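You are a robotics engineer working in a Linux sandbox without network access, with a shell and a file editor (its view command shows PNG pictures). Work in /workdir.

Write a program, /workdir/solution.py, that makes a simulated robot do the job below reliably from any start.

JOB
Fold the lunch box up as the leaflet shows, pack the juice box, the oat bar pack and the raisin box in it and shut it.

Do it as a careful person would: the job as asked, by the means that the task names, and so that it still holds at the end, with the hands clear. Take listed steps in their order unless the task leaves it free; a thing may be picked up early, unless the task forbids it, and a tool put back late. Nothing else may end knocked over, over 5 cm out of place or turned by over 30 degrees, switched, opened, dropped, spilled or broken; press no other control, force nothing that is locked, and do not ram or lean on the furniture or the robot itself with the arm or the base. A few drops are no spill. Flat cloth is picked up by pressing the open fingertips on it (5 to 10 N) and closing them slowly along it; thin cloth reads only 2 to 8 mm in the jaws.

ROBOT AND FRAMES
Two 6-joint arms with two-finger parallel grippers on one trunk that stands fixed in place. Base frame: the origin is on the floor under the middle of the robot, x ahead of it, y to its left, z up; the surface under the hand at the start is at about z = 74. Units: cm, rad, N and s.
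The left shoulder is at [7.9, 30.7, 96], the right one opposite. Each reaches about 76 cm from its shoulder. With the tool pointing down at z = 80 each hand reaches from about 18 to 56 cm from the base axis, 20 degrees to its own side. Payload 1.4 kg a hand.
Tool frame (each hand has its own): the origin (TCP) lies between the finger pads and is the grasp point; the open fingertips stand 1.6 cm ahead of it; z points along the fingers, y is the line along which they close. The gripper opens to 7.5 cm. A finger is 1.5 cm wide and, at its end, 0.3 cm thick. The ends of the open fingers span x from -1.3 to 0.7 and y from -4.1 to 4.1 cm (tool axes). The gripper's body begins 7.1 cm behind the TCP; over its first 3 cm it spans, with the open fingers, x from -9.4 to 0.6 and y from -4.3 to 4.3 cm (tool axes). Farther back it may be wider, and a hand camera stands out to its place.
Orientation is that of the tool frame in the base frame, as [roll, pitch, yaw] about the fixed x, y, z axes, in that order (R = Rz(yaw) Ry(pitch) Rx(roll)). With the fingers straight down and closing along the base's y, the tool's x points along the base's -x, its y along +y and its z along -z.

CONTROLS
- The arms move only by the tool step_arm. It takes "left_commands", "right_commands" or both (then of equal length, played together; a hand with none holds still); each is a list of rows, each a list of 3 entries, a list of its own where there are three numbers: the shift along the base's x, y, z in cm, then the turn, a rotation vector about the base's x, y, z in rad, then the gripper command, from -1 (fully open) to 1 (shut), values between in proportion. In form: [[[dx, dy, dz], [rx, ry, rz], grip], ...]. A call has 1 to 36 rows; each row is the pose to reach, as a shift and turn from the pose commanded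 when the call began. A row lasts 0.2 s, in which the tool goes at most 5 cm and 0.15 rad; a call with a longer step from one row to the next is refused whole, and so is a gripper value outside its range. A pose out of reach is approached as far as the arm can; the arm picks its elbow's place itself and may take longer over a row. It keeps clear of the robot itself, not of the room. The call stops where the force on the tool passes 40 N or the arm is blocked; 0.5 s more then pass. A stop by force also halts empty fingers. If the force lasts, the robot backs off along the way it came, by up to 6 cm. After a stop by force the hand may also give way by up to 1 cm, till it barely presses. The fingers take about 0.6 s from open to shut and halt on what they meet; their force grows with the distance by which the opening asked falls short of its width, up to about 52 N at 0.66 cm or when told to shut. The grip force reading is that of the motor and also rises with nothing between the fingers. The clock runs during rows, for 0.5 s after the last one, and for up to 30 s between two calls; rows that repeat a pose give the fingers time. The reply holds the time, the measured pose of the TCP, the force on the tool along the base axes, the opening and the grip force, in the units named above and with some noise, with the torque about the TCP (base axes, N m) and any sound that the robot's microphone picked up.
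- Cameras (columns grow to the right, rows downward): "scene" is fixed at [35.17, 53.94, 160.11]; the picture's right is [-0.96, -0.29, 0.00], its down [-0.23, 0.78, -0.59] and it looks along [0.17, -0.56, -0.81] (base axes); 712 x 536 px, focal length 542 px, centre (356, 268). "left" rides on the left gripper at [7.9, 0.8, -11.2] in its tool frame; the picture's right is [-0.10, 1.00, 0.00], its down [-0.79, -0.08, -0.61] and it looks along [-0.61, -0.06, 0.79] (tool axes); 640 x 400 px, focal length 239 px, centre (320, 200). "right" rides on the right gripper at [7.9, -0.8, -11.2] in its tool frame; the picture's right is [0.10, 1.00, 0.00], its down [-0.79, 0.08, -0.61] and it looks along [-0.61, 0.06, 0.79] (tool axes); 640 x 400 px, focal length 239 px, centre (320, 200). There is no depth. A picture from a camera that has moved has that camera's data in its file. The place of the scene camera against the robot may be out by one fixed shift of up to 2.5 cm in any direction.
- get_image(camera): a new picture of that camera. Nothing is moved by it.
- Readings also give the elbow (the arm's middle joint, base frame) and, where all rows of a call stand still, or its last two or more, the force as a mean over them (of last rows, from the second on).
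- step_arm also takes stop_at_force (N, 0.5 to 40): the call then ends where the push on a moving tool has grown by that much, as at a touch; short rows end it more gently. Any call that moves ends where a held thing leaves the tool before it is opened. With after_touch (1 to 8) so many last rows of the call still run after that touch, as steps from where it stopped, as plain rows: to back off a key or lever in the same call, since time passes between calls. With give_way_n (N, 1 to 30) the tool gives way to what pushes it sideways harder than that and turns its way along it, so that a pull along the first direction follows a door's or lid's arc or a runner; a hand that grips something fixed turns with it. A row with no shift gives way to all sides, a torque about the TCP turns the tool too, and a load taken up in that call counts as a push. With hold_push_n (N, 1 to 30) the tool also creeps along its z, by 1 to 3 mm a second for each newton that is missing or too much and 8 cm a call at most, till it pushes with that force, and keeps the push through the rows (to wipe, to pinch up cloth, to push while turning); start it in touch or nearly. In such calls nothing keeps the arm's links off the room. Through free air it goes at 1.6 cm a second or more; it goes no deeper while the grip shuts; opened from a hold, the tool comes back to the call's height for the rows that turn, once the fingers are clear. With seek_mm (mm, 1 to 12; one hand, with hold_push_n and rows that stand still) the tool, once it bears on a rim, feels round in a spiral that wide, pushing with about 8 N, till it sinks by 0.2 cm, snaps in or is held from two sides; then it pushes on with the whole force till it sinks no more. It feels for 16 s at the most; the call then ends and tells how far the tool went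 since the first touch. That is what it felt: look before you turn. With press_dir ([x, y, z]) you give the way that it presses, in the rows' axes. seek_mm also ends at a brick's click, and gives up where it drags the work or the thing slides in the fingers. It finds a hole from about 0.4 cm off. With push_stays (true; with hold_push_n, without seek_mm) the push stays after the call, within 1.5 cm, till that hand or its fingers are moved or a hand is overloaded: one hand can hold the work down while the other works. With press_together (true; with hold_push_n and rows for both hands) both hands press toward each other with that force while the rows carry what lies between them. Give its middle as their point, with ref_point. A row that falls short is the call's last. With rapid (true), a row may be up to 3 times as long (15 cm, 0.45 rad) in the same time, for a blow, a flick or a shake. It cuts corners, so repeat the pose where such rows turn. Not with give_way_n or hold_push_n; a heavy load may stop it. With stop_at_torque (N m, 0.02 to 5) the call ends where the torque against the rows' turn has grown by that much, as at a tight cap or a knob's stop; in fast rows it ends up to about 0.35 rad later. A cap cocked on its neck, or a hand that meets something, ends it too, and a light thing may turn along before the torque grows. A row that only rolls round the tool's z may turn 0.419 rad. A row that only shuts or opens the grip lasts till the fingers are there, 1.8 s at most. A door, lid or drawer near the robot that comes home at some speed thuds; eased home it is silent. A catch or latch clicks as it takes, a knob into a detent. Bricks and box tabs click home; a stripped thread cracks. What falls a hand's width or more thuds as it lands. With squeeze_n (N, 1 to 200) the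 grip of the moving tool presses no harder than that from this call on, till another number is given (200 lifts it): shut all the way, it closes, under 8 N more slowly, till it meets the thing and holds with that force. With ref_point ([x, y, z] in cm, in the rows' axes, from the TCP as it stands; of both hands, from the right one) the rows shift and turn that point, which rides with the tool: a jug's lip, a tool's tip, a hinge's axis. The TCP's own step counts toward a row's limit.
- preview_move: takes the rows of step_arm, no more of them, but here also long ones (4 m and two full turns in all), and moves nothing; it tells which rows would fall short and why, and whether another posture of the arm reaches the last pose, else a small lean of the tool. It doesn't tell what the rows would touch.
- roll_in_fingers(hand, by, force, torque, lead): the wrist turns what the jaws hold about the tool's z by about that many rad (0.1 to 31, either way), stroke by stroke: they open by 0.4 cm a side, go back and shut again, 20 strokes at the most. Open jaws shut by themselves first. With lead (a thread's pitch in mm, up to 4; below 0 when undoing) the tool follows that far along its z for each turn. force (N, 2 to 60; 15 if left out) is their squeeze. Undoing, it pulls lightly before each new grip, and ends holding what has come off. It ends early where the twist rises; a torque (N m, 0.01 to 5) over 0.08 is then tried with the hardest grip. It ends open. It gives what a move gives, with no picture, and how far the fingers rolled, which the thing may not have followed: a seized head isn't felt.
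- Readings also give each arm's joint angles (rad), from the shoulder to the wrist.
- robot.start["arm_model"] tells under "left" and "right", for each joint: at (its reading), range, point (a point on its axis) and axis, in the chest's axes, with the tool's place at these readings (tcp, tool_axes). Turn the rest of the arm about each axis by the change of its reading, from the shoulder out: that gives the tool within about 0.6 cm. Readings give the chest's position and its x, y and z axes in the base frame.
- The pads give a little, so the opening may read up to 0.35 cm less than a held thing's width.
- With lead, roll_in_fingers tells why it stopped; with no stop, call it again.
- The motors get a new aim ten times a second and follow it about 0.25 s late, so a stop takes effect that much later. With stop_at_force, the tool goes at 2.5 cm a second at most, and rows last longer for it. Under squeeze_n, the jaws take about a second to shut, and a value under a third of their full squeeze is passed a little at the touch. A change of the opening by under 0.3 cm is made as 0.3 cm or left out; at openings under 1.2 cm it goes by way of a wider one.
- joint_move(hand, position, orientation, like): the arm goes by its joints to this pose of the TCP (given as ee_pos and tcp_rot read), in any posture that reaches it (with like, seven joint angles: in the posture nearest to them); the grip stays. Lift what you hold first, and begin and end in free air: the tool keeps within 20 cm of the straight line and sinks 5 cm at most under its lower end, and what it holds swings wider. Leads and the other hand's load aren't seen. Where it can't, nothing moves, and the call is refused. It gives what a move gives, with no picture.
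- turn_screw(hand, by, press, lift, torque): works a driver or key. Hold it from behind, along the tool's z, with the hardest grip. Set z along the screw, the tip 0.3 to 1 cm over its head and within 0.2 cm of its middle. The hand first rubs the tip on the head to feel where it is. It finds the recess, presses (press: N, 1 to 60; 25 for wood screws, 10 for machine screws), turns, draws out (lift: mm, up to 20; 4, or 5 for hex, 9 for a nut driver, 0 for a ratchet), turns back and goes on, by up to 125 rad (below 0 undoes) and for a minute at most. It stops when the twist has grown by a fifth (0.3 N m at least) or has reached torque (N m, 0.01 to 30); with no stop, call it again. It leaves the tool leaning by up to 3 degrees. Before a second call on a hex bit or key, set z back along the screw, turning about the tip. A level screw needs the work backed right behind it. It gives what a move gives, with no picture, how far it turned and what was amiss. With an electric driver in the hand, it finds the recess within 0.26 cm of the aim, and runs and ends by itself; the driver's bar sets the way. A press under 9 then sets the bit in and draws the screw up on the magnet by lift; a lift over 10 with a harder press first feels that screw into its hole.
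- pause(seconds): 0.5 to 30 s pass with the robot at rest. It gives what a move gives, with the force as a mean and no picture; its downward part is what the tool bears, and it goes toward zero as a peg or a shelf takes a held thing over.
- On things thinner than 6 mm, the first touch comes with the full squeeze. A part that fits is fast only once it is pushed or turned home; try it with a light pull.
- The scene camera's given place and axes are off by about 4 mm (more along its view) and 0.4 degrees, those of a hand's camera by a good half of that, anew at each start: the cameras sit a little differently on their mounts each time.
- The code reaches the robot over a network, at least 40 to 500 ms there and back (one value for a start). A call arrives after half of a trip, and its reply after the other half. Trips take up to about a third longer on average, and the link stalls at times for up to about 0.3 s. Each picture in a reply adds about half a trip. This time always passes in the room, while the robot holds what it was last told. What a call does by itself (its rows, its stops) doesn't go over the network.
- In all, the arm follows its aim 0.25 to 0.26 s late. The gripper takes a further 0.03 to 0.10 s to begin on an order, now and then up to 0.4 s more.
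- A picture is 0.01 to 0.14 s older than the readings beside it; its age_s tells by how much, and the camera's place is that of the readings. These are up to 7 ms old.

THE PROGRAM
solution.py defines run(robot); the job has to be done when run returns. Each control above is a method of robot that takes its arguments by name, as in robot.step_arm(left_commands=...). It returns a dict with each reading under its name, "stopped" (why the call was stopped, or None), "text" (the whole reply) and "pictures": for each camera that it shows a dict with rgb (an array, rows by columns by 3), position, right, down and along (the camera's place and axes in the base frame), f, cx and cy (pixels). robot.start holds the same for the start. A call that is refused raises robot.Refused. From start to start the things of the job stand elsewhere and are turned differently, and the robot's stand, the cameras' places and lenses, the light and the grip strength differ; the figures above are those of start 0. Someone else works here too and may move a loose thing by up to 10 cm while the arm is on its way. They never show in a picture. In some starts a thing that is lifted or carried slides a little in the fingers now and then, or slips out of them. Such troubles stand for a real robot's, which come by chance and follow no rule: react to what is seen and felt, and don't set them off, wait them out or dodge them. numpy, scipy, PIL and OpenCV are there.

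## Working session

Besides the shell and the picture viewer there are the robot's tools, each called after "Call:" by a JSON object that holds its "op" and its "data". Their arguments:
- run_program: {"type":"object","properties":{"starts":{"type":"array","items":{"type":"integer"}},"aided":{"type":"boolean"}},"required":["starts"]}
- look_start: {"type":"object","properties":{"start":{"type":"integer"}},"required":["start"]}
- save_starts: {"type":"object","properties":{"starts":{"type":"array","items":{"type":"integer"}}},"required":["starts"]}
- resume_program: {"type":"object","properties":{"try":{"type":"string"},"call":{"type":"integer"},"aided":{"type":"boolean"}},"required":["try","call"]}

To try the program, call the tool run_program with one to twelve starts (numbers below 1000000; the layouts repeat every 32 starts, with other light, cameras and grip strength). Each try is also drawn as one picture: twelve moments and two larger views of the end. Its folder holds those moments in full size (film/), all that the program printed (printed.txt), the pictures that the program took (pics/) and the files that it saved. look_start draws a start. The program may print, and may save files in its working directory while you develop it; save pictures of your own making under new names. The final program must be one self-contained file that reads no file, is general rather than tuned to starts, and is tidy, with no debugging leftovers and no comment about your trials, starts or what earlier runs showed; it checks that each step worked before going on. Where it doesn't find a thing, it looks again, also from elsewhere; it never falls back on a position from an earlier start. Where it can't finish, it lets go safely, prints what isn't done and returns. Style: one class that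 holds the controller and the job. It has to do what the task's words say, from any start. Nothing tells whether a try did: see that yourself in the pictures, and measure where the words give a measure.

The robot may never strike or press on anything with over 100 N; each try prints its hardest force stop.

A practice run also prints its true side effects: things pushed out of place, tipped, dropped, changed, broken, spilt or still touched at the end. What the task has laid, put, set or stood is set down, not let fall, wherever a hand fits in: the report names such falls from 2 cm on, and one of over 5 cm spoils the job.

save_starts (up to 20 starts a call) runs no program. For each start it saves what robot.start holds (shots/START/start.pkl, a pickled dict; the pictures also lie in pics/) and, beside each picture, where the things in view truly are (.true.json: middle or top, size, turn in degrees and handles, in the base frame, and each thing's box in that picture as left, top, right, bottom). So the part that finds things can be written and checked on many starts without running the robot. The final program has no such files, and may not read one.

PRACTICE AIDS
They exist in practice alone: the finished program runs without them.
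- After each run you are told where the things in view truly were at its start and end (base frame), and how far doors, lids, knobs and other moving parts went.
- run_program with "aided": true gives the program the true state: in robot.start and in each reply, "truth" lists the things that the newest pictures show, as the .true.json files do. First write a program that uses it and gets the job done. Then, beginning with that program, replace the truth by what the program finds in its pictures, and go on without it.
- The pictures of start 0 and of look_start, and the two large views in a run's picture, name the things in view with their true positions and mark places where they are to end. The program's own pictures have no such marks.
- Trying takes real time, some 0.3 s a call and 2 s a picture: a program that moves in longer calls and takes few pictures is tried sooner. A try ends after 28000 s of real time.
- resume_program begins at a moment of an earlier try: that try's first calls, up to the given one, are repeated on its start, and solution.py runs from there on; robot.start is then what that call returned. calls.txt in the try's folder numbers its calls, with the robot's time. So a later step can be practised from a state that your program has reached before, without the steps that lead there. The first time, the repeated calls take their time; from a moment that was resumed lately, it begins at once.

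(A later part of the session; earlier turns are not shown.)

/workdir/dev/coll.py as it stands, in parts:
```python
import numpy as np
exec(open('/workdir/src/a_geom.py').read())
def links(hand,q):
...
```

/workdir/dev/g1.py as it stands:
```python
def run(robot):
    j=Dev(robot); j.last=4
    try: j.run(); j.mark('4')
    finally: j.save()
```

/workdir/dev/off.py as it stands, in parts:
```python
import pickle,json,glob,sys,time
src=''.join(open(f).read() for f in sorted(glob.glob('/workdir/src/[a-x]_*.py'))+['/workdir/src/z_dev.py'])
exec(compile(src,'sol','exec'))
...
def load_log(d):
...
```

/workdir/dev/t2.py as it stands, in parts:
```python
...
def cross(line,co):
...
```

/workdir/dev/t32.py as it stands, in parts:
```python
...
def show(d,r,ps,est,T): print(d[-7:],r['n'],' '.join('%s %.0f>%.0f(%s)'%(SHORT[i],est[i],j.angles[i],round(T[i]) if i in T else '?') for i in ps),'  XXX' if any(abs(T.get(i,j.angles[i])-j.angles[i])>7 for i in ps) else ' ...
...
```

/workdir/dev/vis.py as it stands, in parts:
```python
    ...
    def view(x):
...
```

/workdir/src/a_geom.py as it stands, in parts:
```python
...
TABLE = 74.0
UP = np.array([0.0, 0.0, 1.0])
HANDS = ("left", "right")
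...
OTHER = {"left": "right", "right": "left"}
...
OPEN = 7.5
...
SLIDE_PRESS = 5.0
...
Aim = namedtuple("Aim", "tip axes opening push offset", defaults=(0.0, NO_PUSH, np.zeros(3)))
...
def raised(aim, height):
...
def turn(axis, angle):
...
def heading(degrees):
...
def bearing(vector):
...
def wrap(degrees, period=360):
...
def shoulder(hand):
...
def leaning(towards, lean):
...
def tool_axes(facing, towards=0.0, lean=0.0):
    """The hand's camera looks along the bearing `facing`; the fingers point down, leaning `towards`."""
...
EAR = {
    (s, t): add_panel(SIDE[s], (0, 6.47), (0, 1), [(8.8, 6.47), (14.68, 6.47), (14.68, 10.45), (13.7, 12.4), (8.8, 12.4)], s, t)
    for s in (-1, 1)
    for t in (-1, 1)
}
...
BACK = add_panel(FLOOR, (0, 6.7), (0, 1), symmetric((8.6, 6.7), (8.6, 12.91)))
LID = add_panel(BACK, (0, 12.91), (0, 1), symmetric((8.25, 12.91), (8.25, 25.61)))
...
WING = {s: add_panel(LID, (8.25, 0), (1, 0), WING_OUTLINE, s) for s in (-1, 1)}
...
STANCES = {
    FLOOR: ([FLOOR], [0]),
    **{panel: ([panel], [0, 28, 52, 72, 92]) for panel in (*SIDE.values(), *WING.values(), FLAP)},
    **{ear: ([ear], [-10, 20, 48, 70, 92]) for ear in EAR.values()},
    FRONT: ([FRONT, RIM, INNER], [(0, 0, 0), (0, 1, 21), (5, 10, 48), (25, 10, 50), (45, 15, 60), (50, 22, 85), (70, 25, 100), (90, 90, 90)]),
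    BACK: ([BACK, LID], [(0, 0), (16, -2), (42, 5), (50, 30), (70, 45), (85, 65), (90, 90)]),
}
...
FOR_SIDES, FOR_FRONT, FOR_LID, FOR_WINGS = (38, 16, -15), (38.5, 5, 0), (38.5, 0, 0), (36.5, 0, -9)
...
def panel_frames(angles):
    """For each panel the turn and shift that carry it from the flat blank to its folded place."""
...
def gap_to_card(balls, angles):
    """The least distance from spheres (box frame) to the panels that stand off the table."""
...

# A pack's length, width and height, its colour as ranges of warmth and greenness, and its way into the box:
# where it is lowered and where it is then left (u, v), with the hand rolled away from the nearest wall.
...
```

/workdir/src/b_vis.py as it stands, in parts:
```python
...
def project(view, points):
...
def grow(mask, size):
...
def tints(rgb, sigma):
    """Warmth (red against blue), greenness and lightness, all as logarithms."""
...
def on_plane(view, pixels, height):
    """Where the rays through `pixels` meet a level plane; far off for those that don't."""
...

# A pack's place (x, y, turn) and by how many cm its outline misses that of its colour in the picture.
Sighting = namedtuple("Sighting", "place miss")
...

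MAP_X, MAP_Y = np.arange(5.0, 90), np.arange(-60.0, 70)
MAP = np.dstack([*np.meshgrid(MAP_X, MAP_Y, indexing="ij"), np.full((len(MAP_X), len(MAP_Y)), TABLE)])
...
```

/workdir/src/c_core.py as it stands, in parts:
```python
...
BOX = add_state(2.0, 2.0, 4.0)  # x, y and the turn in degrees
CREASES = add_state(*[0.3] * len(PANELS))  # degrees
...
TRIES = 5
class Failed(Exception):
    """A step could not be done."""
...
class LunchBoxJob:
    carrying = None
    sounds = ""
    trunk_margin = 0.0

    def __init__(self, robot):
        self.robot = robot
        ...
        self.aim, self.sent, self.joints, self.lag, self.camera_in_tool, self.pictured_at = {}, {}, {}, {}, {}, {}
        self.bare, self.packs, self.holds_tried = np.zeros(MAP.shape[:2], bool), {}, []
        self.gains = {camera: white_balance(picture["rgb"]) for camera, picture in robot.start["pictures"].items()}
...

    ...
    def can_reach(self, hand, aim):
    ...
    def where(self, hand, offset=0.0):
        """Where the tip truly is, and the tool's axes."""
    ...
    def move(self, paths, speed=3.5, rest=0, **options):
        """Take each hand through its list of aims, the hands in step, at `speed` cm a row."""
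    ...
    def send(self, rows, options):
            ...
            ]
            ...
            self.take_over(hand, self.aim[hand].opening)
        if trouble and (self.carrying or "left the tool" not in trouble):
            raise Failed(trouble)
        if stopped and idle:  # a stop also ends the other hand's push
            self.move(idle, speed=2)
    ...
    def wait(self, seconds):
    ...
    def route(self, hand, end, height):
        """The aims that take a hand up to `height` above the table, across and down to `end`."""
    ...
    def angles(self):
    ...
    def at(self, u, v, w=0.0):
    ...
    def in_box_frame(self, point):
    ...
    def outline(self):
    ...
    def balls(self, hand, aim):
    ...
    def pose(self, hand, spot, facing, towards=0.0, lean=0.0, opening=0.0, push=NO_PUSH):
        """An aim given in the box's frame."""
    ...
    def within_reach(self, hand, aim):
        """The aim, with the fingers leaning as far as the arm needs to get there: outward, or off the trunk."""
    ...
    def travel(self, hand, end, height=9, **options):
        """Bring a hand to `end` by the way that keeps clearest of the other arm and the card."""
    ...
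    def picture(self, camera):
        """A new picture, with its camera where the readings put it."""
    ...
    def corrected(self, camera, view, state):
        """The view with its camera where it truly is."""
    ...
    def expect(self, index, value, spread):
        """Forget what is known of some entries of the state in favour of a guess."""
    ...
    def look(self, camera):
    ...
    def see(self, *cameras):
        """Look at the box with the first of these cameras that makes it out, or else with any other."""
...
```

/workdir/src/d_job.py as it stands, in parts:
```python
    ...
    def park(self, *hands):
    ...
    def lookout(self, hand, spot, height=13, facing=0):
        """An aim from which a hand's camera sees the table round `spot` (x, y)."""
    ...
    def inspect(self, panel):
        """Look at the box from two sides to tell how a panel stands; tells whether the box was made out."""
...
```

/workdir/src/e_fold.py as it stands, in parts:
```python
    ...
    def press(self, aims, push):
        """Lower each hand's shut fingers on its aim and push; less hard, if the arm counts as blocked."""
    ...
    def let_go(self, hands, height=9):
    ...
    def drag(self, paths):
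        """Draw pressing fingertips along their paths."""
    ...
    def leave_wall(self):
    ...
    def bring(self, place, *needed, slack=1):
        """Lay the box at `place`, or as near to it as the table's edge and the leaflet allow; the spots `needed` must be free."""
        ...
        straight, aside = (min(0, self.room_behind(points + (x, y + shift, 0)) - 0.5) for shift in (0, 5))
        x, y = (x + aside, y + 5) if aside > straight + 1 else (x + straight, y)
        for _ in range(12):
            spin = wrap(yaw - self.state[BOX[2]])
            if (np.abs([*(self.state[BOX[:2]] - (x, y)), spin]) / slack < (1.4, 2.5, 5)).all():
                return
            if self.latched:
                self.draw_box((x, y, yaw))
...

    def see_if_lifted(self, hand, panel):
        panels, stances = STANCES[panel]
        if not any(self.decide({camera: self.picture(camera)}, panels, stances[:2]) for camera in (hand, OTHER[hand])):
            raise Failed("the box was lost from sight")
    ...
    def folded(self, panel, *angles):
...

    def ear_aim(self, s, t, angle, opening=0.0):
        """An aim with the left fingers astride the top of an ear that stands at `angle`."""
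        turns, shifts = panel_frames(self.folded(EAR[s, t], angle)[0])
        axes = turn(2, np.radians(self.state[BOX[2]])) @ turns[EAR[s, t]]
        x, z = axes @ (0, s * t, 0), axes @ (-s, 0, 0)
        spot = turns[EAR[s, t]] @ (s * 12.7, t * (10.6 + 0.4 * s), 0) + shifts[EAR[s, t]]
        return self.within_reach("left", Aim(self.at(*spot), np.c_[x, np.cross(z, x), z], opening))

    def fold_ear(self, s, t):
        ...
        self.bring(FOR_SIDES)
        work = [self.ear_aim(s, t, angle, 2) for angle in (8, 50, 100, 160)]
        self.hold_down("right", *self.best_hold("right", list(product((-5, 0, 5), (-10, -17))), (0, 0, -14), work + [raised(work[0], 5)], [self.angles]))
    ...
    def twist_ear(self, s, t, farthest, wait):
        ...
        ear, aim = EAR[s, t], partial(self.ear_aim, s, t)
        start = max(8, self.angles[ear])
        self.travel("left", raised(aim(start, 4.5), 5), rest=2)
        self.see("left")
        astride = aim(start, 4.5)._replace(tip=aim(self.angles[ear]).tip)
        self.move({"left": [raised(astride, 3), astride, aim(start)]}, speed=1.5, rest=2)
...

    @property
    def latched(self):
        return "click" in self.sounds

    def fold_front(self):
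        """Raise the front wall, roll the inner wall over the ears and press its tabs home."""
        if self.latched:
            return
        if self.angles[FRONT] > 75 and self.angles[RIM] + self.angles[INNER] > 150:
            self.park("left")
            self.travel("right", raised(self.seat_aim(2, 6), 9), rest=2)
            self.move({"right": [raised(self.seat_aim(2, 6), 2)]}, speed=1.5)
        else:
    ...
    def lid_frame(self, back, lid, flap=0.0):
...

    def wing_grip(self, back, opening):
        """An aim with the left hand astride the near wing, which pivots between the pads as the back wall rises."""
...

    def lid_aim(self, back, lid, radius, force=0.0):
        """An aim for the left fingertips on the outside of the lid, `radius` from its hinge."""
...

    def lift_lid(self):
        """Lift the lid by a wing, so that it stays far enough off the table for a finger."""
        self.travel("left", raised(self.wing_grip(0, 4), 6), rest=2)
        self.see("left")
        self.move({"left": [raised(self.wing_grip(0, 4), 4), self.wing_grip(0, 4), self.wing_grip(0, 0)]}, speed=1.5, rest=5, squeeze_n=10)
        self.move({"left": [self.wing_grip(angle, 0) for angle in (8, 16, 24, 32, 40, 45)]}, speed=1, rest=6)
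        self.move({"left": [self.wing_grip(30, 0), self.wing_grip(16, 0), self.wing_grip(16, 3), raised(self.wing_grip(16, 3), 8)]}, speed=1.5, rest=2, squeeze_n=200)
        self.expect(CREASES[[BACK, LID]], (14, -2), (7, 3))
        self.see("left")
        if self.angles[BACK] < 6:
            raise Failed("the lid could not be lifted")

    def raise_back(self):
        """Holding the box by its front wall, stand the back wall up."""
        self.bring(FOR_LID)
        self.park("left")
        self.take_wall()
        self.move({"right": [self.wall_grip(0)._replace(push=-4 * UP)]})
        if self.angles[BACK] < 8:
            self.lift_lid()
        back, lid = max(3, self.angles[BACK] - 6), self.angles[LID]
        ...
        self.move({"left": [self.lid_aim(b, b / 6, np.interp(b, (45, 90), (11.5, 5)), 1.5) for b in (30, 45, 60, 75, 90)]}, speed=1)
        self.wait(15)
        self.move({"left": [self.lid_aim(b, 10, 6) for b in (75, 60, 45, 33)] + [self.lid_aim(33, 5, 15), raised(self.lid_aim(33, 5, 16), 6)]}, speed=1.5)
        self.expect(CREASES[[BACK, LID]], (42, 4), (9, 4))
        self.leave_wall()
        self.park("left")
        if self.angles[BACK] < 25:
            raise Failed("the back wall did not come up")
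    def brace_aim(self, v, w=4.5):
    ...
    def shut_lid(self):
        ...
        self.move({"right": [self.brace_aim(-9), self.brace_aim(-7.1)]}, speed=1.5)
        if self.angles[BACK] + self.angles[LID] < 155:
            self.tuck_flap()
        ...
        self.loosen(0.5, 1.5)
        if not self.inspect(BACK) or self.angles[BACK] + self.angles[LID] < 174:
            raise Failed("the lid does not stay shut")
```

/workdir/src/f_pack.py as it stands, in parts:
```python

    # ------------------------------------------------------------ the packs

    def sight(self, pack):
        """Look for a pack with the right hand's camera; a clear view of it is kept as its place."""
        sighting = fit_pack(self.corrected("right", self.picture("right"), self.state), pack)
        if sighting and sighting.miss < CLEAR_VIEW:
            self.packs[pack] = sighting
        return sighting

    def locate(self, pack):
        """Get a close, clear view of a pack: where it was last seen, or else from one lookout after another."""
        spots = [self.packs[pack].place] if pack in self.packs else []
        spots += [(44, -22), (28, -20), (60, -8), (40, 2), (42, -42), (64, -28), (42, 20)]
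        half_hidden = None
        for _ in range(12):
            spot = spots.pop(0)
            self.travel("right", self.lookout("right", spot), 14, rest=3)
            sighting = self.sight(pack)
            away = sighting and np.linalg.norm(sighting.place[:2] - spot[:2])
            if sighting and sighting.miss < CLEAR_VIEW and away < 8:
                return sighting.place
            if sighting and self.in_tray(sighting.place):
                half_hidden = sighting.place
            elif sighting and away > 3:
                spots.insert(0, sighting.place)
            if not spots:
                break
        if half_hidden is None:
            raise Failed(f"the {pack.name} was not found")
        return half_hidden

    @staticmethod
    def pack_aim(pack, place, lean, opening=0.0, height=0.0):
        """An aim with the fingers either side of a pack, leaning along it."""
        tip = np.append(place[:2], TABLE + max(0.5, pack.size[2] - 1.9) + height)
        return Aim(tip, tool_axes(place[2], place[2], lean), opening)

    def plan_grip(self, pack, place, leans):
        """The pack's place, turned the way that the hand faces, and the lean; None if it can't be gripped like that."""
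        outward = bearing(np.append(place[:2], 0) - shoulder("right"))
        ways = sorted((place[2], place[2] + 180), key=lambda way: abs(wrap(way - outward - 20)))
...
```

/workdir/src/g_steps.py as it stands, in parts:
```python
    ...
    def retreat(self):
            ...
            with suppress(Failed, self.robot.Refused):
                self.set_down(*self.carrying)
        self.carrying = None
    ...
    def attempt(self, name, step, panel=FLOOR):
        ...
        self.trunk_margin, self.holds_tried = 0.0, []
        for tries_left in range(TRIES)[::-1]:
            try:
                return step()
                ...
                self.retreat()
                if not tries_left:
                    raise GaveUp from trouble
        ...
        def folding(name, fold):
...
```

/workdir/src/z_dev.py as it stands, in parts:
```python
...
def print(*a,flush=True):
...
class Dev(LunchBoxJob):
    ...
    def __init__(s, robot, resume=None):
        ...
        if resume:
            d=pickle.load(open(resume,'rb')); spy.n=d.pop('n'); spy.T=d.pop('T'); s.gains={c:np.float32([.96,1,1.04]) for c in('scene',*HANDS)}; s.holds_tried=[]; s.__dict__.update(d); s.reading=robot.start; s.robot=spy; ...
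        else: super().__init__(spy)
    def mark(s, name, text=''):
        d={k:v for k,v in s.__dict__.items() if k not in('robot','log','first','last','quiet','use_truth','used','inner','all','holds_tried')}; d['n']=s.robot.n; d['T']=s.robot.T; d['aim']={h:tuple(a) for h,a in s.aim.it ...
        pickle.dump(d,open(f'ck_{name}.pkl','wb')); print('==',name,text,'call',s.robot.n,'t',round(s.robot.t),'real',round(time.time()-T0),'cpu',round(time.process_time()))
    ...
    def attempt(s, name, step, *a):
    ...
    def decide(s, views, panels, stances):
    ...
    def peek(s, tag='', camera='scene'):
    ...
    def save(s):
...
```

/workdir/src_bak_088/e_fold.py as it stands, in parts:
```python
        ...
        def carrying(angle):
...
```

```bash
cd /workdir; python3 - <<'E'
import re
def sub(f,a,b):
    s=open(f).read(); assert s.count(a)==1,(f,a,s.count(a)); open(f,'w').write(s.replace(a,b))
A='src/a_geom.py'; B='src/b_vis.py'; C='src/c_core.py'; D='src/d_job.py'; E='src/e_fold.py'; G='src/g_steps.py'; Z='src/z_dev.py'
s=open(A).read(); i=s.index("# A pack's length, width and height")
s=s[:i]+'''# A pack's length, width and height, a test for its colour, and its way into the box: where it is
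# lowered and where it is then left (u, v), with the hand rolled away from the nearest wall.
Pack = namedtuple("Pack", "name size coloured lowered left roll")
PACKS = (
    Pack("juice box", (8.5, 4.2, 3.0), lambda warm, green, _: (green > 0.3) & (warm > -0.3) & (warm < 0.55), (3.3, -0.4), (4.4, -0.4), 6),
    Pack("oat bar pack", (10.5, 3.2, 1.8), lambda warm, green, light: (warm > 0.74) & (green > warm / 4) & (light > 3.8), (-1.6, 0.7), (0.3, 0.3), 0),
    Pack("raisin box", (6.0, 4.0, 2.0), lambda warm, green, _: (green < -0.13) & (np.abs(warm) < 0.5), (-4.6, -0.8), (-4.3, -0.8), -7),
)
PACKS_ROW = -30.0  # the y at which packs wait during the folding
PACK_SQUEEZE = 14.0
PACKING_LEANS = (20, 15, 25, 10, 30)
ANY_LEAN = PACKING_LEANS + (0, 35, 40, -10, -20)


def pack_axes(yaw, pitch=0.0, roll=0.0):
    return turn(2, np.radians(yaw)) @ turn(1, np.radians(pitch)) @ turn(0, np.radians(roll))


def block(pack, place, steps=2, tilt=()):
    """A grid of points that fills a pack resting on the table at `place` (x, y, turn in degrees)."""
    grid = np.array(list(product(np.linspace(-0.5, 0.5, steps), (-0.5, 0.5), (-0.5, 0.5))))
    points = grid * pack.size @ pack_axes(place[2], *tilt).T
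    return points + (*place[:2], TABLE - points[:, 2].min())


def lies(pack, place):
    """Whether a pack lies on one of its long faces, judged by the height of its middle."""
    return place[3] < pack.size[1] / 2 + 0.3


'''
open(A,'w').write(s)
sub(A,"[(0, 0), (16, -2), (42, 5),","[(0, 0), (16, -2), (22, -33), (42, 5),")
s=open(B).read(); i=s.index("# A pack's place (x, y, turn)"); j=s.index("MAP_X, MAP_Y =")
s=s[:i]+'''# A pack's place (x, y, the bearing along which to grip it and the height of its middle),
# and by how many cm its outline misses that of its colour in the picture.
Sighting = namedtuple("Sighting", "place miss")
CLEAR_VIEW = 0.6
TILTS = ((0, 88), (40, 0), (-40, 0), (0, 40), (0, -40), (80, 0), (-80, 0))


def fit_pack(view, pack, tilts=()):
    """The sighting of a pack that lies flat, or else near one of `tilts` (pitch, roll); None if it doesn't show."""
    pixels = np.argwhere(grow(~grow(~pack.coloured(*tints(view.rgb, 0.9)), 2), 2))[:, ::-1]
    points = on_plane(view, pixels, TABLE + pack.size[2] / 2)
    near = (np.abs(points[:, :2] - (50, -5)) < (36, 52)).all(1)
    pixels, points = pixels[near], points[near]
    if len(pixels) < 25:
        return None
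    some = points[:: 1 + len(points) // 300]
    middle = some[(cdist(some, some) < pack.size[0] / 2).sum(1).argmax()]
    mine = np.linalg.norm(points - middle, axis=1) < pack.size[0] / 2 + 5
    middle = points[mine].mean(0)
    directions = np.array([heading(angle)[:2] for angle in range(0, 360, 10)]).T
    reach, scale = (pixels[mine] @ directions).max(0) + 0.5, (middle - view.eye) @ view.axes[:, 2] / view.focal

    def miss(x):
        return scale * ((project(view, block(pack, x[:3], tilt=x[3:])) @ directions).max(0) - reach)

    fits = [least_squares(miss, [*middle[:2], yaw, *tilt], x_scale=[1, 1] + [15] * (1 + len(tilt))) for yaw in (1, 46, 91, 136) for tilt in ((), *tilts)]
    fit = min(fits, key=lambda fit: np.sqrt(np.mean(fit.fun**2)) + 0.06 * len(fit.x))
    across = min(pack_axes(*fit.x[2:]).T[1:], key=lambda axis: abs(axis[2]))
    height = block(pack, fit.x[:3], tilt=fit.x[3:])[:, 2].mean() - TABLE
    return Sighting(np.array([*fit.x[:2], bearing(across) - 90, height]), np.sqrt(np.mean(fit.fun**2)))


'''+s[j:]
open(B,'w').write(s)
sub(C,'''    trunk_margin = 0.0
''','''    trunk_margin = 0.0
    retries = 0
''')
sub(C,"self.bare, self.packs, self.holds_tried = np.zeros(MAP.shape[:2], bool), {}, []","self.bare, self.packs, self.laid_in, self.holds_tried = np.zeros(MAP.shape[:2], bool), {}, set(), []")
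sub(C,'''        if trouble and (self.carrying or "left the tool" not in trouble):
            raise Failed(trouble)
''','''        if "left the tool" in trouble and self.carrying:
            self.carrying = None
            raise Failed("it slipped out of the fingers")
        if trouble and "left the tool" not in trouble:
            raise Failed(trouble)
''')
sub(G,'''        for tries_left in range(TRIES)[::-1]:
            try:''','''        for self.retries in range(TRIES):
            try:''')
sub(G,"if not tries_left:","if self.retries == TRIES - 1:")
# ears
sub(E,'''    def ear_aim(self, s, t, angle, opening=0.0):
        """An aim with the left fingers astride the top of an ear that stands at `angle`."""
        turns, shifts = panel_frames(self.folded(EAR[s, t], angle)[0])
        axes = turn(2, np.radians(self.state[BOX[2]])) @ turns[EAR[s, t]]
        x, z = axes @ (0, s * t, 0), axes @ (-s, 0, 0)
        spot = turns[EAR[s, t]] @ (s * 12.7, t * (10.6 + 0.4 * s), 0) + shifts[EAR[s, t]]
        return self.within_reach("left", Aim(self.at(*spot), np.c_[x, np.cross(z, x), z], opening))
''','''    def ear_aim(self, s, t, angle, opening=0.0, stands=None):
        """An aim with the left fingers turned to `angle`, astride the top of an ear that `stands` at this or another angle."""
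        ear = EAR[s, t]
        axes = turn(2, np.radians(self.state[BOX[2]])) @ panel_frames(self.folded(ear, angle)[0])[0][ear]
        x, z = axes @ (0, s * t, 0), axes @ (-s, 0, 0)
        turns, shifts = panel_frames(self.folded(ear, angle if stands is None else stands)[0])
        spot = turns[ear] @ (s * 12.7, t * (10.6 + 0.4 * s), 0) + shifts[ear]
        return self.within_reach("left", Aim(self.at(*spot), np.c_[x, np.cross(z, x), z], opening))

    def first_twist(self, s, t):
        """The least angle from which the left hand can turn an ear."""
        for angle in max(8, self.angles[EAR[s, t]]) + np.arange(0, 25, 6):
            with suppress(Failed):
                self.ear_aim(s, t, angle - 4, stands=self.angles[EAR[s, t]] - 4)
                return angle
        raise Failed("the left hand cannot reach an ear")
''')
sub(E,"for angle in (8, 50, 100, 160)]","for angle in (self.first_twist(s, t), 50, 100, 160)]")
sub(E,'''        start = max(8, self.angles[ear])
''','''        start = self.first_twist(s, t)
''')
sub(E,"astride = aim(start, 4.5)._replace(tip=aim(self.angles[ear]).tip)","astride = aim(start, 4.5, self.angles[ear])")
sub(E,'''            if (np.abs([*(self.state[BOX[:2]] - (x, y)), spin]) / slack < (1.4, 2.5, 5)).all():
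                return''','''            if (np.abs([*(self.state[BOX[:2]] - (x, y)), spin]) / slack < (1.4, 2.5, 5)).all():
                return
            slack = max(slack, 1)''')
sub(E,'''        x, y = (x + aside, y + 5) if aside > straight + 1 else (x + straight, y)
''','''        x, y = (x + aside, y + 5) if aside > straight + 1 else (x + straight, y)
        slack *= 0.4 if self.retries > 1 else 1
''')
sub(E,'''    def see_if_lifted(self, hand, panel):
        panels, stances = STANCES[panel]
        if not any(self.decide({camera: self.picture(camera)}, panels, stances[:2]) for camera in (hand, OTHER[hand])):''','''    def see_if_lifted(self, hand, panel, count=2):
        """Measure a panel that may be near any of its first `count` stances."""
        panels, stances = STANCES[panel]
        if not any(self.decide({camera: self.picture(camera)}, panels, stances[:count]) for camera in (hand, OTHER[hand])):''')
s=open(E).read(); i=s.index("    def wing_grip("); j=s.index("    def lid_aim(")
s=s[:i]+'''    @property
    def lid_angle(self):
        """The lid's angle from flat on the table (0) to shut (180)."""
        return self.angles[BACK] + self.angles[LID]

    def wing_grip(self, back, lid, opening, force=0.0):
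        """An aim with the left hand astride the near wing; it turns with the lid and pushes towards the back wall's hinge."""
        turns, shifts = self.lid_frame(back, lid)
        spot = turns[WING[-1]] @ (-11.2, 20.3, 0) + shifts[WING[-1]]
        return self.pose("left", spot, -90, 90, max(back + lid, 0) - 40, opening, -force * turns[BACK][:, 1])

'''+s[j:]
i=s.index("    def lift_lid("); j=s.index("    def raise_back(")
s=s[:i]+'''    def lift_lid(self):
        """Lift the lid by a wing, so that it stays far enough off the table for a finger."""
        start = self.angles[[BACK, LID]]
        astride = partial(self.wing_grip, *start)
        self.travel("left", raised(astride(4), 6), rest=2)
        self.see("left")
        self.move({"left": [raised(astride(4), 4), astride(4), astride(0)]}, speed=1.5, rest=5, squeeze_n=10)
        self.move({"left": [self.wing_grip(*step, 0, 2) for step in np.linspace(start, (50, 12), 7)[1:]]}, speed=1, rest=10)
        free = self.wing_grip(18, 2, 3)
        self.move({"left": [self.wing_grip(32, 6, 0), free._replace(opening=0), free, raised(free, 8)]}, speed=1.5, squeeze_n=200)
        self.expect(CREASES[[BACK, LID]], (16, 0), (8, 8))
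        self.travel("left", self.lookout("left", self.at(-2, 18), 17), 17, rest=3)
        self.see_if_lifted("left", BACK, 3)
        if self.lid_angle < 8:
            raise Failed("the lid could not be lifted")

'''+s[j:]
open(E,'w').write(s)
sub(E,'''        if self.angles[BACK] < 8:
            self.lift_lid()''','''        if self.lid_angle < 8:
            self.lift_lid()''')
sub(E,'''        self.expect(CREASES[[BACK, LID]], (42, 4), (9, 4))
        self.leave_wall()
        self.park("left")
        if self.angles[BACK] < 25:''','''        self.expect(CREASES[[BACK, LID]], (42, 4), (9, 4))
        self.leave_wall()
        self.park(*HANDS)
        if not self.inspect(BACK) or self.lid_angle < 25:''')
sub(E,'''        self.bring(FOR_LID)
        self.park("left")
        self.travel("right", self.brace_aim(-10, 12), 12, rest=2)''','''        if self.lid_angle < 25:
            self.raise_back()
        self.bring(FOR_LID)
        self.park("left")
        self.travel("right", self.brace_aim(-10, 12), 12, rest=2)''')
sub(E,"if self.angles[BACK] + self.angles[LID] < 155:","if self.lid_angle < 155:")
sub(E,'''        self.wait(15)
        self.move({"right": [self.brace_aim(-10), self.brace_aim(-11, 14)]}, speed=2)''','''        self.wait(15)
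        if self.where("left")[0][2] < self.aim["left"].tip[2] - 1.5:
            raise Failed("the lid is not under the fingers")
        self.move({"right": [self.brace_aim(-10), self.brace_aim(-11, 14)]}, speed=2)''')
sub(E,"if not self.inspect(BACK) or self.angles[BACK] + self.angles[LID] < 174:","if not self.inspect(BACK) or self.lid_angle < 174:")
open('src/f_pack.py','w').write('''    # ------------------------------------------------------------ the packs

    def in_tray(self, place):
        return self.latched and (np.abs(self.in_box_frame(np.append(place[:2], TABLE))[:2]) < (8.6, 6.4)).all()

    def sight(self, pack):
        """Look for a pack with the right hand's camera; a clear view of it is kept as its place. After a mishap it may be tilted."""
        sighting = fit_pack(self.corrected("right", self.picture("right"), self.state), pack, TILTS if self.retries else ())
        if sighting and sighting.miss < CLEAR_VIEW:
            self.packs[pack] = sighting
        return sighting

    def sight_at(self, pack, spot):
        """Look for a pack round `spot`; into the tray from above, so that its walls hide nothing."""
        self.travel("right", self.pose("right", (0, -1, 13), 0, 0, -5, OPEN) if self.in_tray(spot) else self.lookout("right", spot), 14, rest=3)
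        return self.sight(pack)

    def locate(self, pack):
        """Get a close, clear view of a pack: where it was last seen, or else from one lookout after another."""
        spots = [self.packs[pack].place] if pack in self.packs else []
        spots += [(44, -22), self.at(0, 0), (28, -20), (60, -8), (40, 2), (42, -42), (64, -28), (42, 20)]
        best = Sighting(None, 3)
        for _ in range(12):
            spot = spots.pop(0)
            sighting = self.sight_at(pack, spot)
            if sighting:
                away = np.linalg.norm(sighting.place[:2] - spot[:2])
                if sighting.miss < CLEAR_VIEW and away < 8 and self.in_tray(spot) >= self.in_tray(sighting.place):
                    return sighting.place
                best = min(best, sighting, key=lambda seen: seen.miss)
                if away > 3 and not (self.in_tray(spot) and self.in_tray(sighting.place)):
                    spots.insert(0, sighting.place)
            if not spots:
                break
        if best.place is None:
            raise Failed(f"the {pack.name} was not found")
        self.packs[pack] = best
        return best.place

    @staticmethod
    def pack_aim(place, lean, opening=0.0, height=0.0):
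        """An aim with the fingers either side of a pack, leaning along it."""
        return Aim(np.append(place[:2], TABLE + place[3] - 0.4 + height), tool_axes(place[2], place[2], lean), opening)

    def plan_grip(self, pack, place, leans):
        """The pack's place, turned the way that the hand faces, the lean and the opening; None if it can't be gripped like that."""
        outward = bearing(np.append(place[:2], 0) - shoulder("right"))
        ways = sorted((place[2], place[2] + 180), key=lambda way: abs(wrap(way - outward - 20)))
        for opening, lean, way in product([pack.size[1] + 1.6] if self.in_tray(place) else [OPEN], leans, ways):
            turned = np.array([*place[:2], way, place[3]])
            aims = [self.pack_aim(turned, lean, opening, height) for height in (0, 3, 8)]
            if all(self.can_reach("right", aim) and gap_to_card(self.balls("right", aim), self.angles) > 0.2 for aim in aims):
                return turned, lean, opening
        return None

    def pick(self, pack, leans):
        """Grip a pack; out on the table, look at it again from just above."""
        for _ in range(4):
            plan = self.plan_grip(pack, self.packs[pack].place, leans)
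            if not plan:
                raise Failed(f"the {pack.name} can't be gripped where it lies")
            place, lean, opening = plan
            self.travel("right", self.pack_aim(place, lean, OPEN, 7), 10, rest=3)
            if self.in_tray(place):
                break
            sighting = self.sight(pack)
            if not sighting or sighting.miss > CLEAR_VIEW * (1 + self.retries):
                raise Failed(f"the {pack.name} is not where it was")
            moved = sighting.place - place
            moved[2] = wrap(moved[2], 180)
            place = place + moved
            if np.linalg.norm(moved / (1, 1, 5, 1)) < 2.5:
                break
        aim = partial(self.pack_aim, place, lean)
        self.move({"right": [aim(opening, 5), aim(opening)]}, speed=1.5, rest=1)
        self.move({"right": [aim(0)]}, rest=5, squeeze_n=PACK_SQUEEZE)
        self.check_held(pack)
        self.carrying = pack, lean, place[3]

    def check_held(self, pack):
        if not pack.size[2] - 0.6 < self.reading["right_gripper_width"] < pack.size[1] + 0.5:
            raise Failed(f"the {pack.name} is not in the jaws")

    def leave_pack(self, pack, gap):
        """Open the jaws by `gap` and draw the hand up."""
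        self.check_held(pack)
        self.packs[pack] = Sighting(np.array([*self.aim["right"].tip[:2], 90, self.carrying[2]]), CLEAR_VIEW)
        self.carrying = None
        aim = self.aim["right"]._replace(opening=min(OPEN, self.reading["right_gripper_width"] + gap))
        self.move({"right": [aim]}, rest=3, squeeze_n=200)
        self.move({"right": [raised(aim, 9), raised(aim, 10)._replace(opening=OPEN)]}, speed=1.5, rest=2)

    def draw_pack(self, pack, place):
        """With the fingertips on top of a pack that can't be gripped, slide it off the box's walls or into reach."""
        top = np.append(place[:2], TABLE + 2 * place[3])
        outward, distance = bearing(top - shoulder("right")), np.linalg.norm((top - shoulder("right"))[:2])
        if self.in_tray(place):
            way = self.at(0, 0, 2 * place[3]) - top
        elif self.latched and np.linalg.norm(top - self.at(0, 0)) < 16:
            way = self.at(0, -8) - self.at(0, 0)
        else:
            way = -heading(min(outward, 40) + 10) * np.clip(distance - 46, 6, 16) if top[0] > 29 else 7 * heading(0)
        postures = [tool_axes(outward + facing, outward, 15) for facing in (90, 0, -45, -90)]
        axes = max(postures, key=lambda axes: min(0.5, gap_to_card(self.balls("right", Aim(top, axes)), self.angles)))
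        path = [self.within_reach("right", Aim(top + part * way, axes)) for part in np.linspace(0, 1, 7)]
        self.travel("right", raised(path[0], 6), 10)
        self.press({"right": path[0]}, -SLIDE_PRESS * UP)
        self.drag({"right": path})
        self.let_go(["right"], 10)
        self.packs[pack] = Sighting(place + (*way, 0), CLEAR_VIEW)

    def free_spot(self, pack, lean, middle):
        """A place for a pack on the table's right, clear of the other things and of the folding."""
        others = [block(other, place, 8) for other, (place, _) in self.packs.items() if other != pack]
        others = np.vstack(others + [self.outline()])[:, :2]
        for y, x in product(np.arange(PACKS_ROW, self.right_end + 6, -3), np.arange(max(self.edge + 5, 30), 58)):
            place = np.array([x, y, 90, middle])
            reachable = all(self.can_reach("right", self.pack_aim(place, tilt, 0, height)) for tilt, height in ((lean, 0), (lean, 5), (20, 0), (20, 8)))
            if reachable and cdist(block(pack, place, 8)[:, :2], others).min() > 3.5:
                return place
        raise Failed(f"there is no room to put the {pack.name} aside")

    def put_aside(self, pack):
        """Bring a pack to lie where it is out of the way of the folding and easy to grip."""
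        for _ in range(6):
            place = self.locate(pack)
            aside = block(pack, place)[:, 1].max() < PACKS_ROW + 8
            if aside and lies(pack, place) and self.plan_grip(pack, place, PACKING_LEANS):
                return
            if (aside and not lies(pack, place)) or not self.plan_grip(pack, place, ANY_LEAN):
                self.draw_pack(pack, place)
            else:
                self.pick(pack, ANY_LEAN)
                self.set_down()
        raise Failed(f"the {pack.name} could not be put aside")

    def set_down(self):
        """Carry the pack in the jaws to a free spot and leave it there."""
        pack, lean, middle = self.carrying
        aim = partial(self.pack_aim, self.free_spot(*self.carrying), lean, 0.0)
        self.move({"right": self.route("right", aim(4.2), middle + 8 if self.latched else 5)}, speed=2.5)
        self.check_held(pack)
        self.move({"right": [aim(0.05)]}, speed=1, rest=2)
        self.leave_pack(pack, 2)

    def clear_table(self):
        """Put all packs aside, beginning with those that lie farthest to the right."""
        self.park("left")
        for pack in sorted(PACKS, key=lambda pack: self.packs[pack].place[1] if pack in self.packs else 0):
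            self.attempt(f"putting the {pack.name} aside", partial(self.put_aside, pack))

    def lay_in(self):
        """Lower the pack in the jaws into the tray, slide it to its place there and leave it."""
        pack, lean, middle = self.carrying

        def aim(spot, height):
            yaw = self.state[BOX[2]]
            level = self.pack_aim((*self.at(*spot)[:2], yaw + 90, middle), lean, 0, height + 0.035 * abs(pack.roll))
            return level._replace(axes=leaning(yaw, pack.roll) @ level.axes)

        self.move({"right": [raised(self.aim["right"], 8), aim(pack.lowered, 8)]}, speed=2.5, rest=3)
        self.look("right")
        self.check_held(pack)
        self.move({"right": [aim(pack.lowered, 7.5), aim(pack.lowered, 0.6), aim(pack.left, 0.5), aim(pack.left, 0.15)]}, speed=1, rest=2)
        self.leave_pack(pack, 0.8)
        self.laid_in.add(pack)

    def stow(self, pack):
        """Lay a pack in the box. One that has fallen in is taken up again, unless that fails time after time."""
        place = self.locate(pack)
        if self.in_tray(place) and (pack in self.laid_in or self.retries == TRIES - 1):
            return
        if not lies(pack, place) or not self.plan_grip(pack, place, PACKING_LEANS):
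            self.put_aside(pack)
        self.pick(pack, PACKING_LEANS)
        self.lay_in()
        sighting = self.sight_at(pack, self.at(0, 0))
        if not sighting or not self.in_tray(sighting.place):
            raise Failed(f"the {pack.name} is not in the box")

''')
sub(G,"self.set_down(*self.carrying)","self.set_down()")
sub(Z,"s.holds_tried=[]; s.__dict__.update(d);","s.holds_tried=[]; s.laid_in=set(); s.__dict__.update(d);")
sub(Z,"'all','holds_tried')","'all','holds_tried','laid_in','drops')")
sub(Z,"s.packs={PACKS[i]:Sighting(*g) for","s.packs={PACKS[i]:Sighting(np.r_[g[0],PACKS[i].size[2]/2][:4],g[1]) for")
E
./mk all; cd dev; cat > t43.py <<'E'
from off import *
import time
rows=[]
for s in (177,318,67,351,106,142,211,247,281,357,396,32):
    L=load_log(f'/workdir/runs/096_start{s}'); j=LunchBoxJob.__new__(LunchBoxJob)
    for r in L[:14]:
        j.camera_in_tool=r['cit']; v=j.corrected(r['camera'],r['view'],r['after']); p=PACKS[1]; t=r['truth'].get(p.name)
        if not t: continue
        g=fit_pack(v,p); old=fit_pack(v,p._replace(coloured=lambda w,g,l:(w>.74)&(g>.16)))
        f=lambda g:g and (round(g.miss,2),round(np.linalg.norm(g.place[:2]-t['centre'][:2]),1),round(abs(wrap(g.place[2]-t['yaw'],180))))
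        if f(g)!=f(old) and (not g or not old or abs(g.miss-old.miss)>.08): print(s,r['n'],r['camera'],'new',*(f(g) or '-'),'old',*(f(old) or '-'))
t0=time.time(); fit_pack(v,PACKS[0],TILTS); print(time.time()-t0)
E
python3 t43.py
```

```text
318 2 scene new 0.73 2.6 3 old 0.63 2.7 2
318 25 scene new 0.72 0.6 2 old 0.62 0.6 2
351 8 left new 2.46 5.9 47 old 2.14 5.0 45
106 8 left new 0.7 1.3 8 old 0.4 1.5 1
2.1019394397735596
```

```bash
cd /workdir; cat > dev/droplib.py <<'E'
class Dropper(Dev):
    drops=None
    def lay_in(s):
        if not s.drops: return super().lay_in()
        pack,lean,middle=s.carrying; v=s.drops; s.drops=None; yaw=s.state[BOX[2]]
        aim=s.pack_aim((*s.at(pack.lowered[0]*.9,v)[:2],yaw+90,middle),lean,0,8.2)
        s.move({"right":[raised(s.aim["right"],8),aim]},speed=2.5,rest=2)
        s.carrying=None; s.move({"right":[aim._replace(opening=min(OPEN,s.reading["right_gripper_width"]+.6))]},rest=5,squeeze_n=200)
        s.robot.get_image(camera='right'); t=s.robot.T.get(pack.name); print('  DROP',pack.name,v,'->',s.in_box_frame(np.array(t['centre'])),'yaw',t['yaw'],'tilt',t['tilt'])
        raise Failed('test drop')
    def drop_test(s,pack,vs):
        for v in vs:
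            s.drops=v; s.laid_in.discard(pack); s.mark('d%d_%s'%(PACKS.index(pack),v))
            try: s.attempt('drop '+pack.name,partial(s.stow,pack))
            except GaveUp: print('GAVE UP')
            t=s.robot.T.get(pack.name); print('  END',pack.name,s.in_box_frame(np.array(t['centre'])),'yaw',t['yaw'],'tilt',t['tilt'],'laid',pack in s.laid_in)
E
cat dev/droplib.py > dev/g1.py; cat >> dev/g1.py <<'E'
def run(robot):
    j=Dropper(robot,'/workdir/runs/096_start177/ck_12.pkl')
    try:
        j.first,j.last=12,13; j.run(); j.peek('back')
        j.drop_test(PACKS[0],(-8,-5))
        j.drop_test(PACKS[1],(-7.5,-4))
        j.drop_test(PACKS[2],(-7,-0.5))
        j.first,j.last=16,17; j.run()
    except Exception:
        import traceback; print(traceback.format_exc())
    finally: j.save()
E
./mk g1
```

```text
(no output)
```

Call:
{"op": "resume_program", "data": {"try": "096_start177", "call": 334, "aided": true}}

```text
start 177: the program ran to its end; ended at 4021 s after 1184 calls; force stops 2, the hardest at 40 N; side effects: lunch raisins on the floor; lunch raisins was dropped, not set down; lunch bars was dropped, not set down; raisin box was let fall 76 cm into its place; picture: runs/097_start177/film.png
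truly, at the start (base frame, cm): lunch box middle [50.1, 2.6, 74.1], turned 108.0 degrees; juice box middle [41.8, -19.0, 75.5], turned 1.0 degrees; lunch box inside top [50.0, 2.5, 74.2], turned 108.0 degrees; oat bar pack middle [53.0, -31.1, 74.9], turned 130.0 degrees; raisin box middle [35.8, -27.6, 75.0], turned -145.0 degrees; lunch box right lid wing middle [28.2, 6.6, 74.1], turned to 0.0 degrees (shut 90.0, open 0.0); lunch box lid middle [31.8, -3.3, 74.1], turned to -0.0 degrees (shut 90.0, open 0.0); lunch box lid flap middle [23.2, -6.1, 74.1], turned to -0.0 degrees (shut 90.0, open 0.0); lunch box right back ear middle [37.6, 10.8, 74.1], turned to 0.0 degrees (shut 90.0, open 0.0); lunch box left lid wing middle [34.7, -13.5, 74.1], turned to 0.0 degrees (shut 90.0, open 0.0); lunch box back wall middle [40.8, -0.4, 74.1], turned to -0.0 degrees (shut 90.0, open 0.0); lunch box left back ear middle [44.8, -11.4, 74.1], turned to 0.0 degrees (shut 90.0, open 0.0); lunch box right side middle [46.5, 13.7, 74.1], turned to -0.0 degrees (shut 90.0, open 0.0); lunch box left side middle [53.7, -8.6, 74.1], turned to -0.0 degrees (shut 90.0, open 0.0); lunch box right front ear middle [55.5, 16.6, 74.1], turned to -0.0 degrees (shut 90.0, open 0.0); lunch box front wall middle [59.5, 5.6, 74.1], turned to -0.0 degrees (shut 90.0, open 0.0)
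truly, at the end (base frame, cm): lunch box middle [38.5, -0.3, 74.1], turned 0.0 degrees; juice box middle [42.7, -1.2, 76.3], turned -88.0 degrees; lunch box inside top [38.5, -0.2, 74.2], turned 0.0 degrees; oat bar pack middle [11.9, -11.8, 5.5], turned 46.0 degrees; raisin box middle [29.5, -34.3, 1.0], turned -155.0 degrees; lunch box lid flap middle [38.4, 26.2, 78.5], turned to 62.5 degrees (shut 90.0, open 0.0); lunch box left lid wing middle [30.2, 19.0, 77.8], turned to 90.0 degrees (shut 90.0, open 0.0); lunch box lid middle [38.4, 18.9, 75.5], turned to -2.3 degrees (shut 90.0, open 0.0); lunch box right lid wing middle [46.7, 19.1, 77.8], turned to 88.5 degrees (shut 90.0, open 0.0); lunch box back wall middle [38.4, 9.5, 74.5], turned to 7.4 degrees (shut 90.0, open 0.0); lunch box left back ear middle [32.8, 6.1, 77.2], turned to 90.1 degrees (shut 90.0, open 0.0); lunch box left front ear middle [32.8, -6.8, 77.2], turned to 89.6 degrees (shut 90.0, open 0.0); lunch box wall top middle [38.5, -6.8, 80.3], turned to 86.5 degrees (shut 90.0, open 0.0); lunch box front wall middle [38.5, -7.1, 77.2], turned to 89.6 degrees (shut 90.0, open 0.0); lunch box inner wall middle [38.5, -6.5, 77.3], turned to 92.8 degrees (shut 90.0, open 0.0); lunch box right back ear middle [44.1, 6.1, 77.2], turned to 91.1 degrees (shut 90.0, open 0.0)
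truly, parts that move: lunch box right lid wing turns from 90 (shut) to 0 (open) degrees: 0 at the start, 0 to 161.4 on the way, 88.5 at the end; lunch box lid turns from 90 (shut) to 0 (open) degrees: -0 at the start, -3 to 10.8 on the way, -2.3 at the end; lunch box lid flap turns from 90 (shut) to 0 (open) degrees: -0 at the start, -0 to 123.4 on the way, 62.5 at the end; lunch box right back ear turns from 90 (shut) to 0 (open) degrees: 0 at the start, -20.3 to 165 on the way, 91.1 at the end; lunch box left lid wing turns from 90 (shut) to 0 (open) degrees: 0 at the start, 0 to 163.4 on the way, 90 at the end; lunch box back wall turns from 90 (shut) to 0 (open) degrees: -0 at the start, -1 to 9.5 on the way, 7.4 at the end; lunch box left back ear turns from 90 (shut) to 0 (open) degrees: 0 at the start, -29 to 164.3 on the way, 90.1 at the end; lunch box right side turns from 90 (shut) to 0 (open) degrees: -0 at the start, -0 to 146.7 on the way, 89.8 at the end
```

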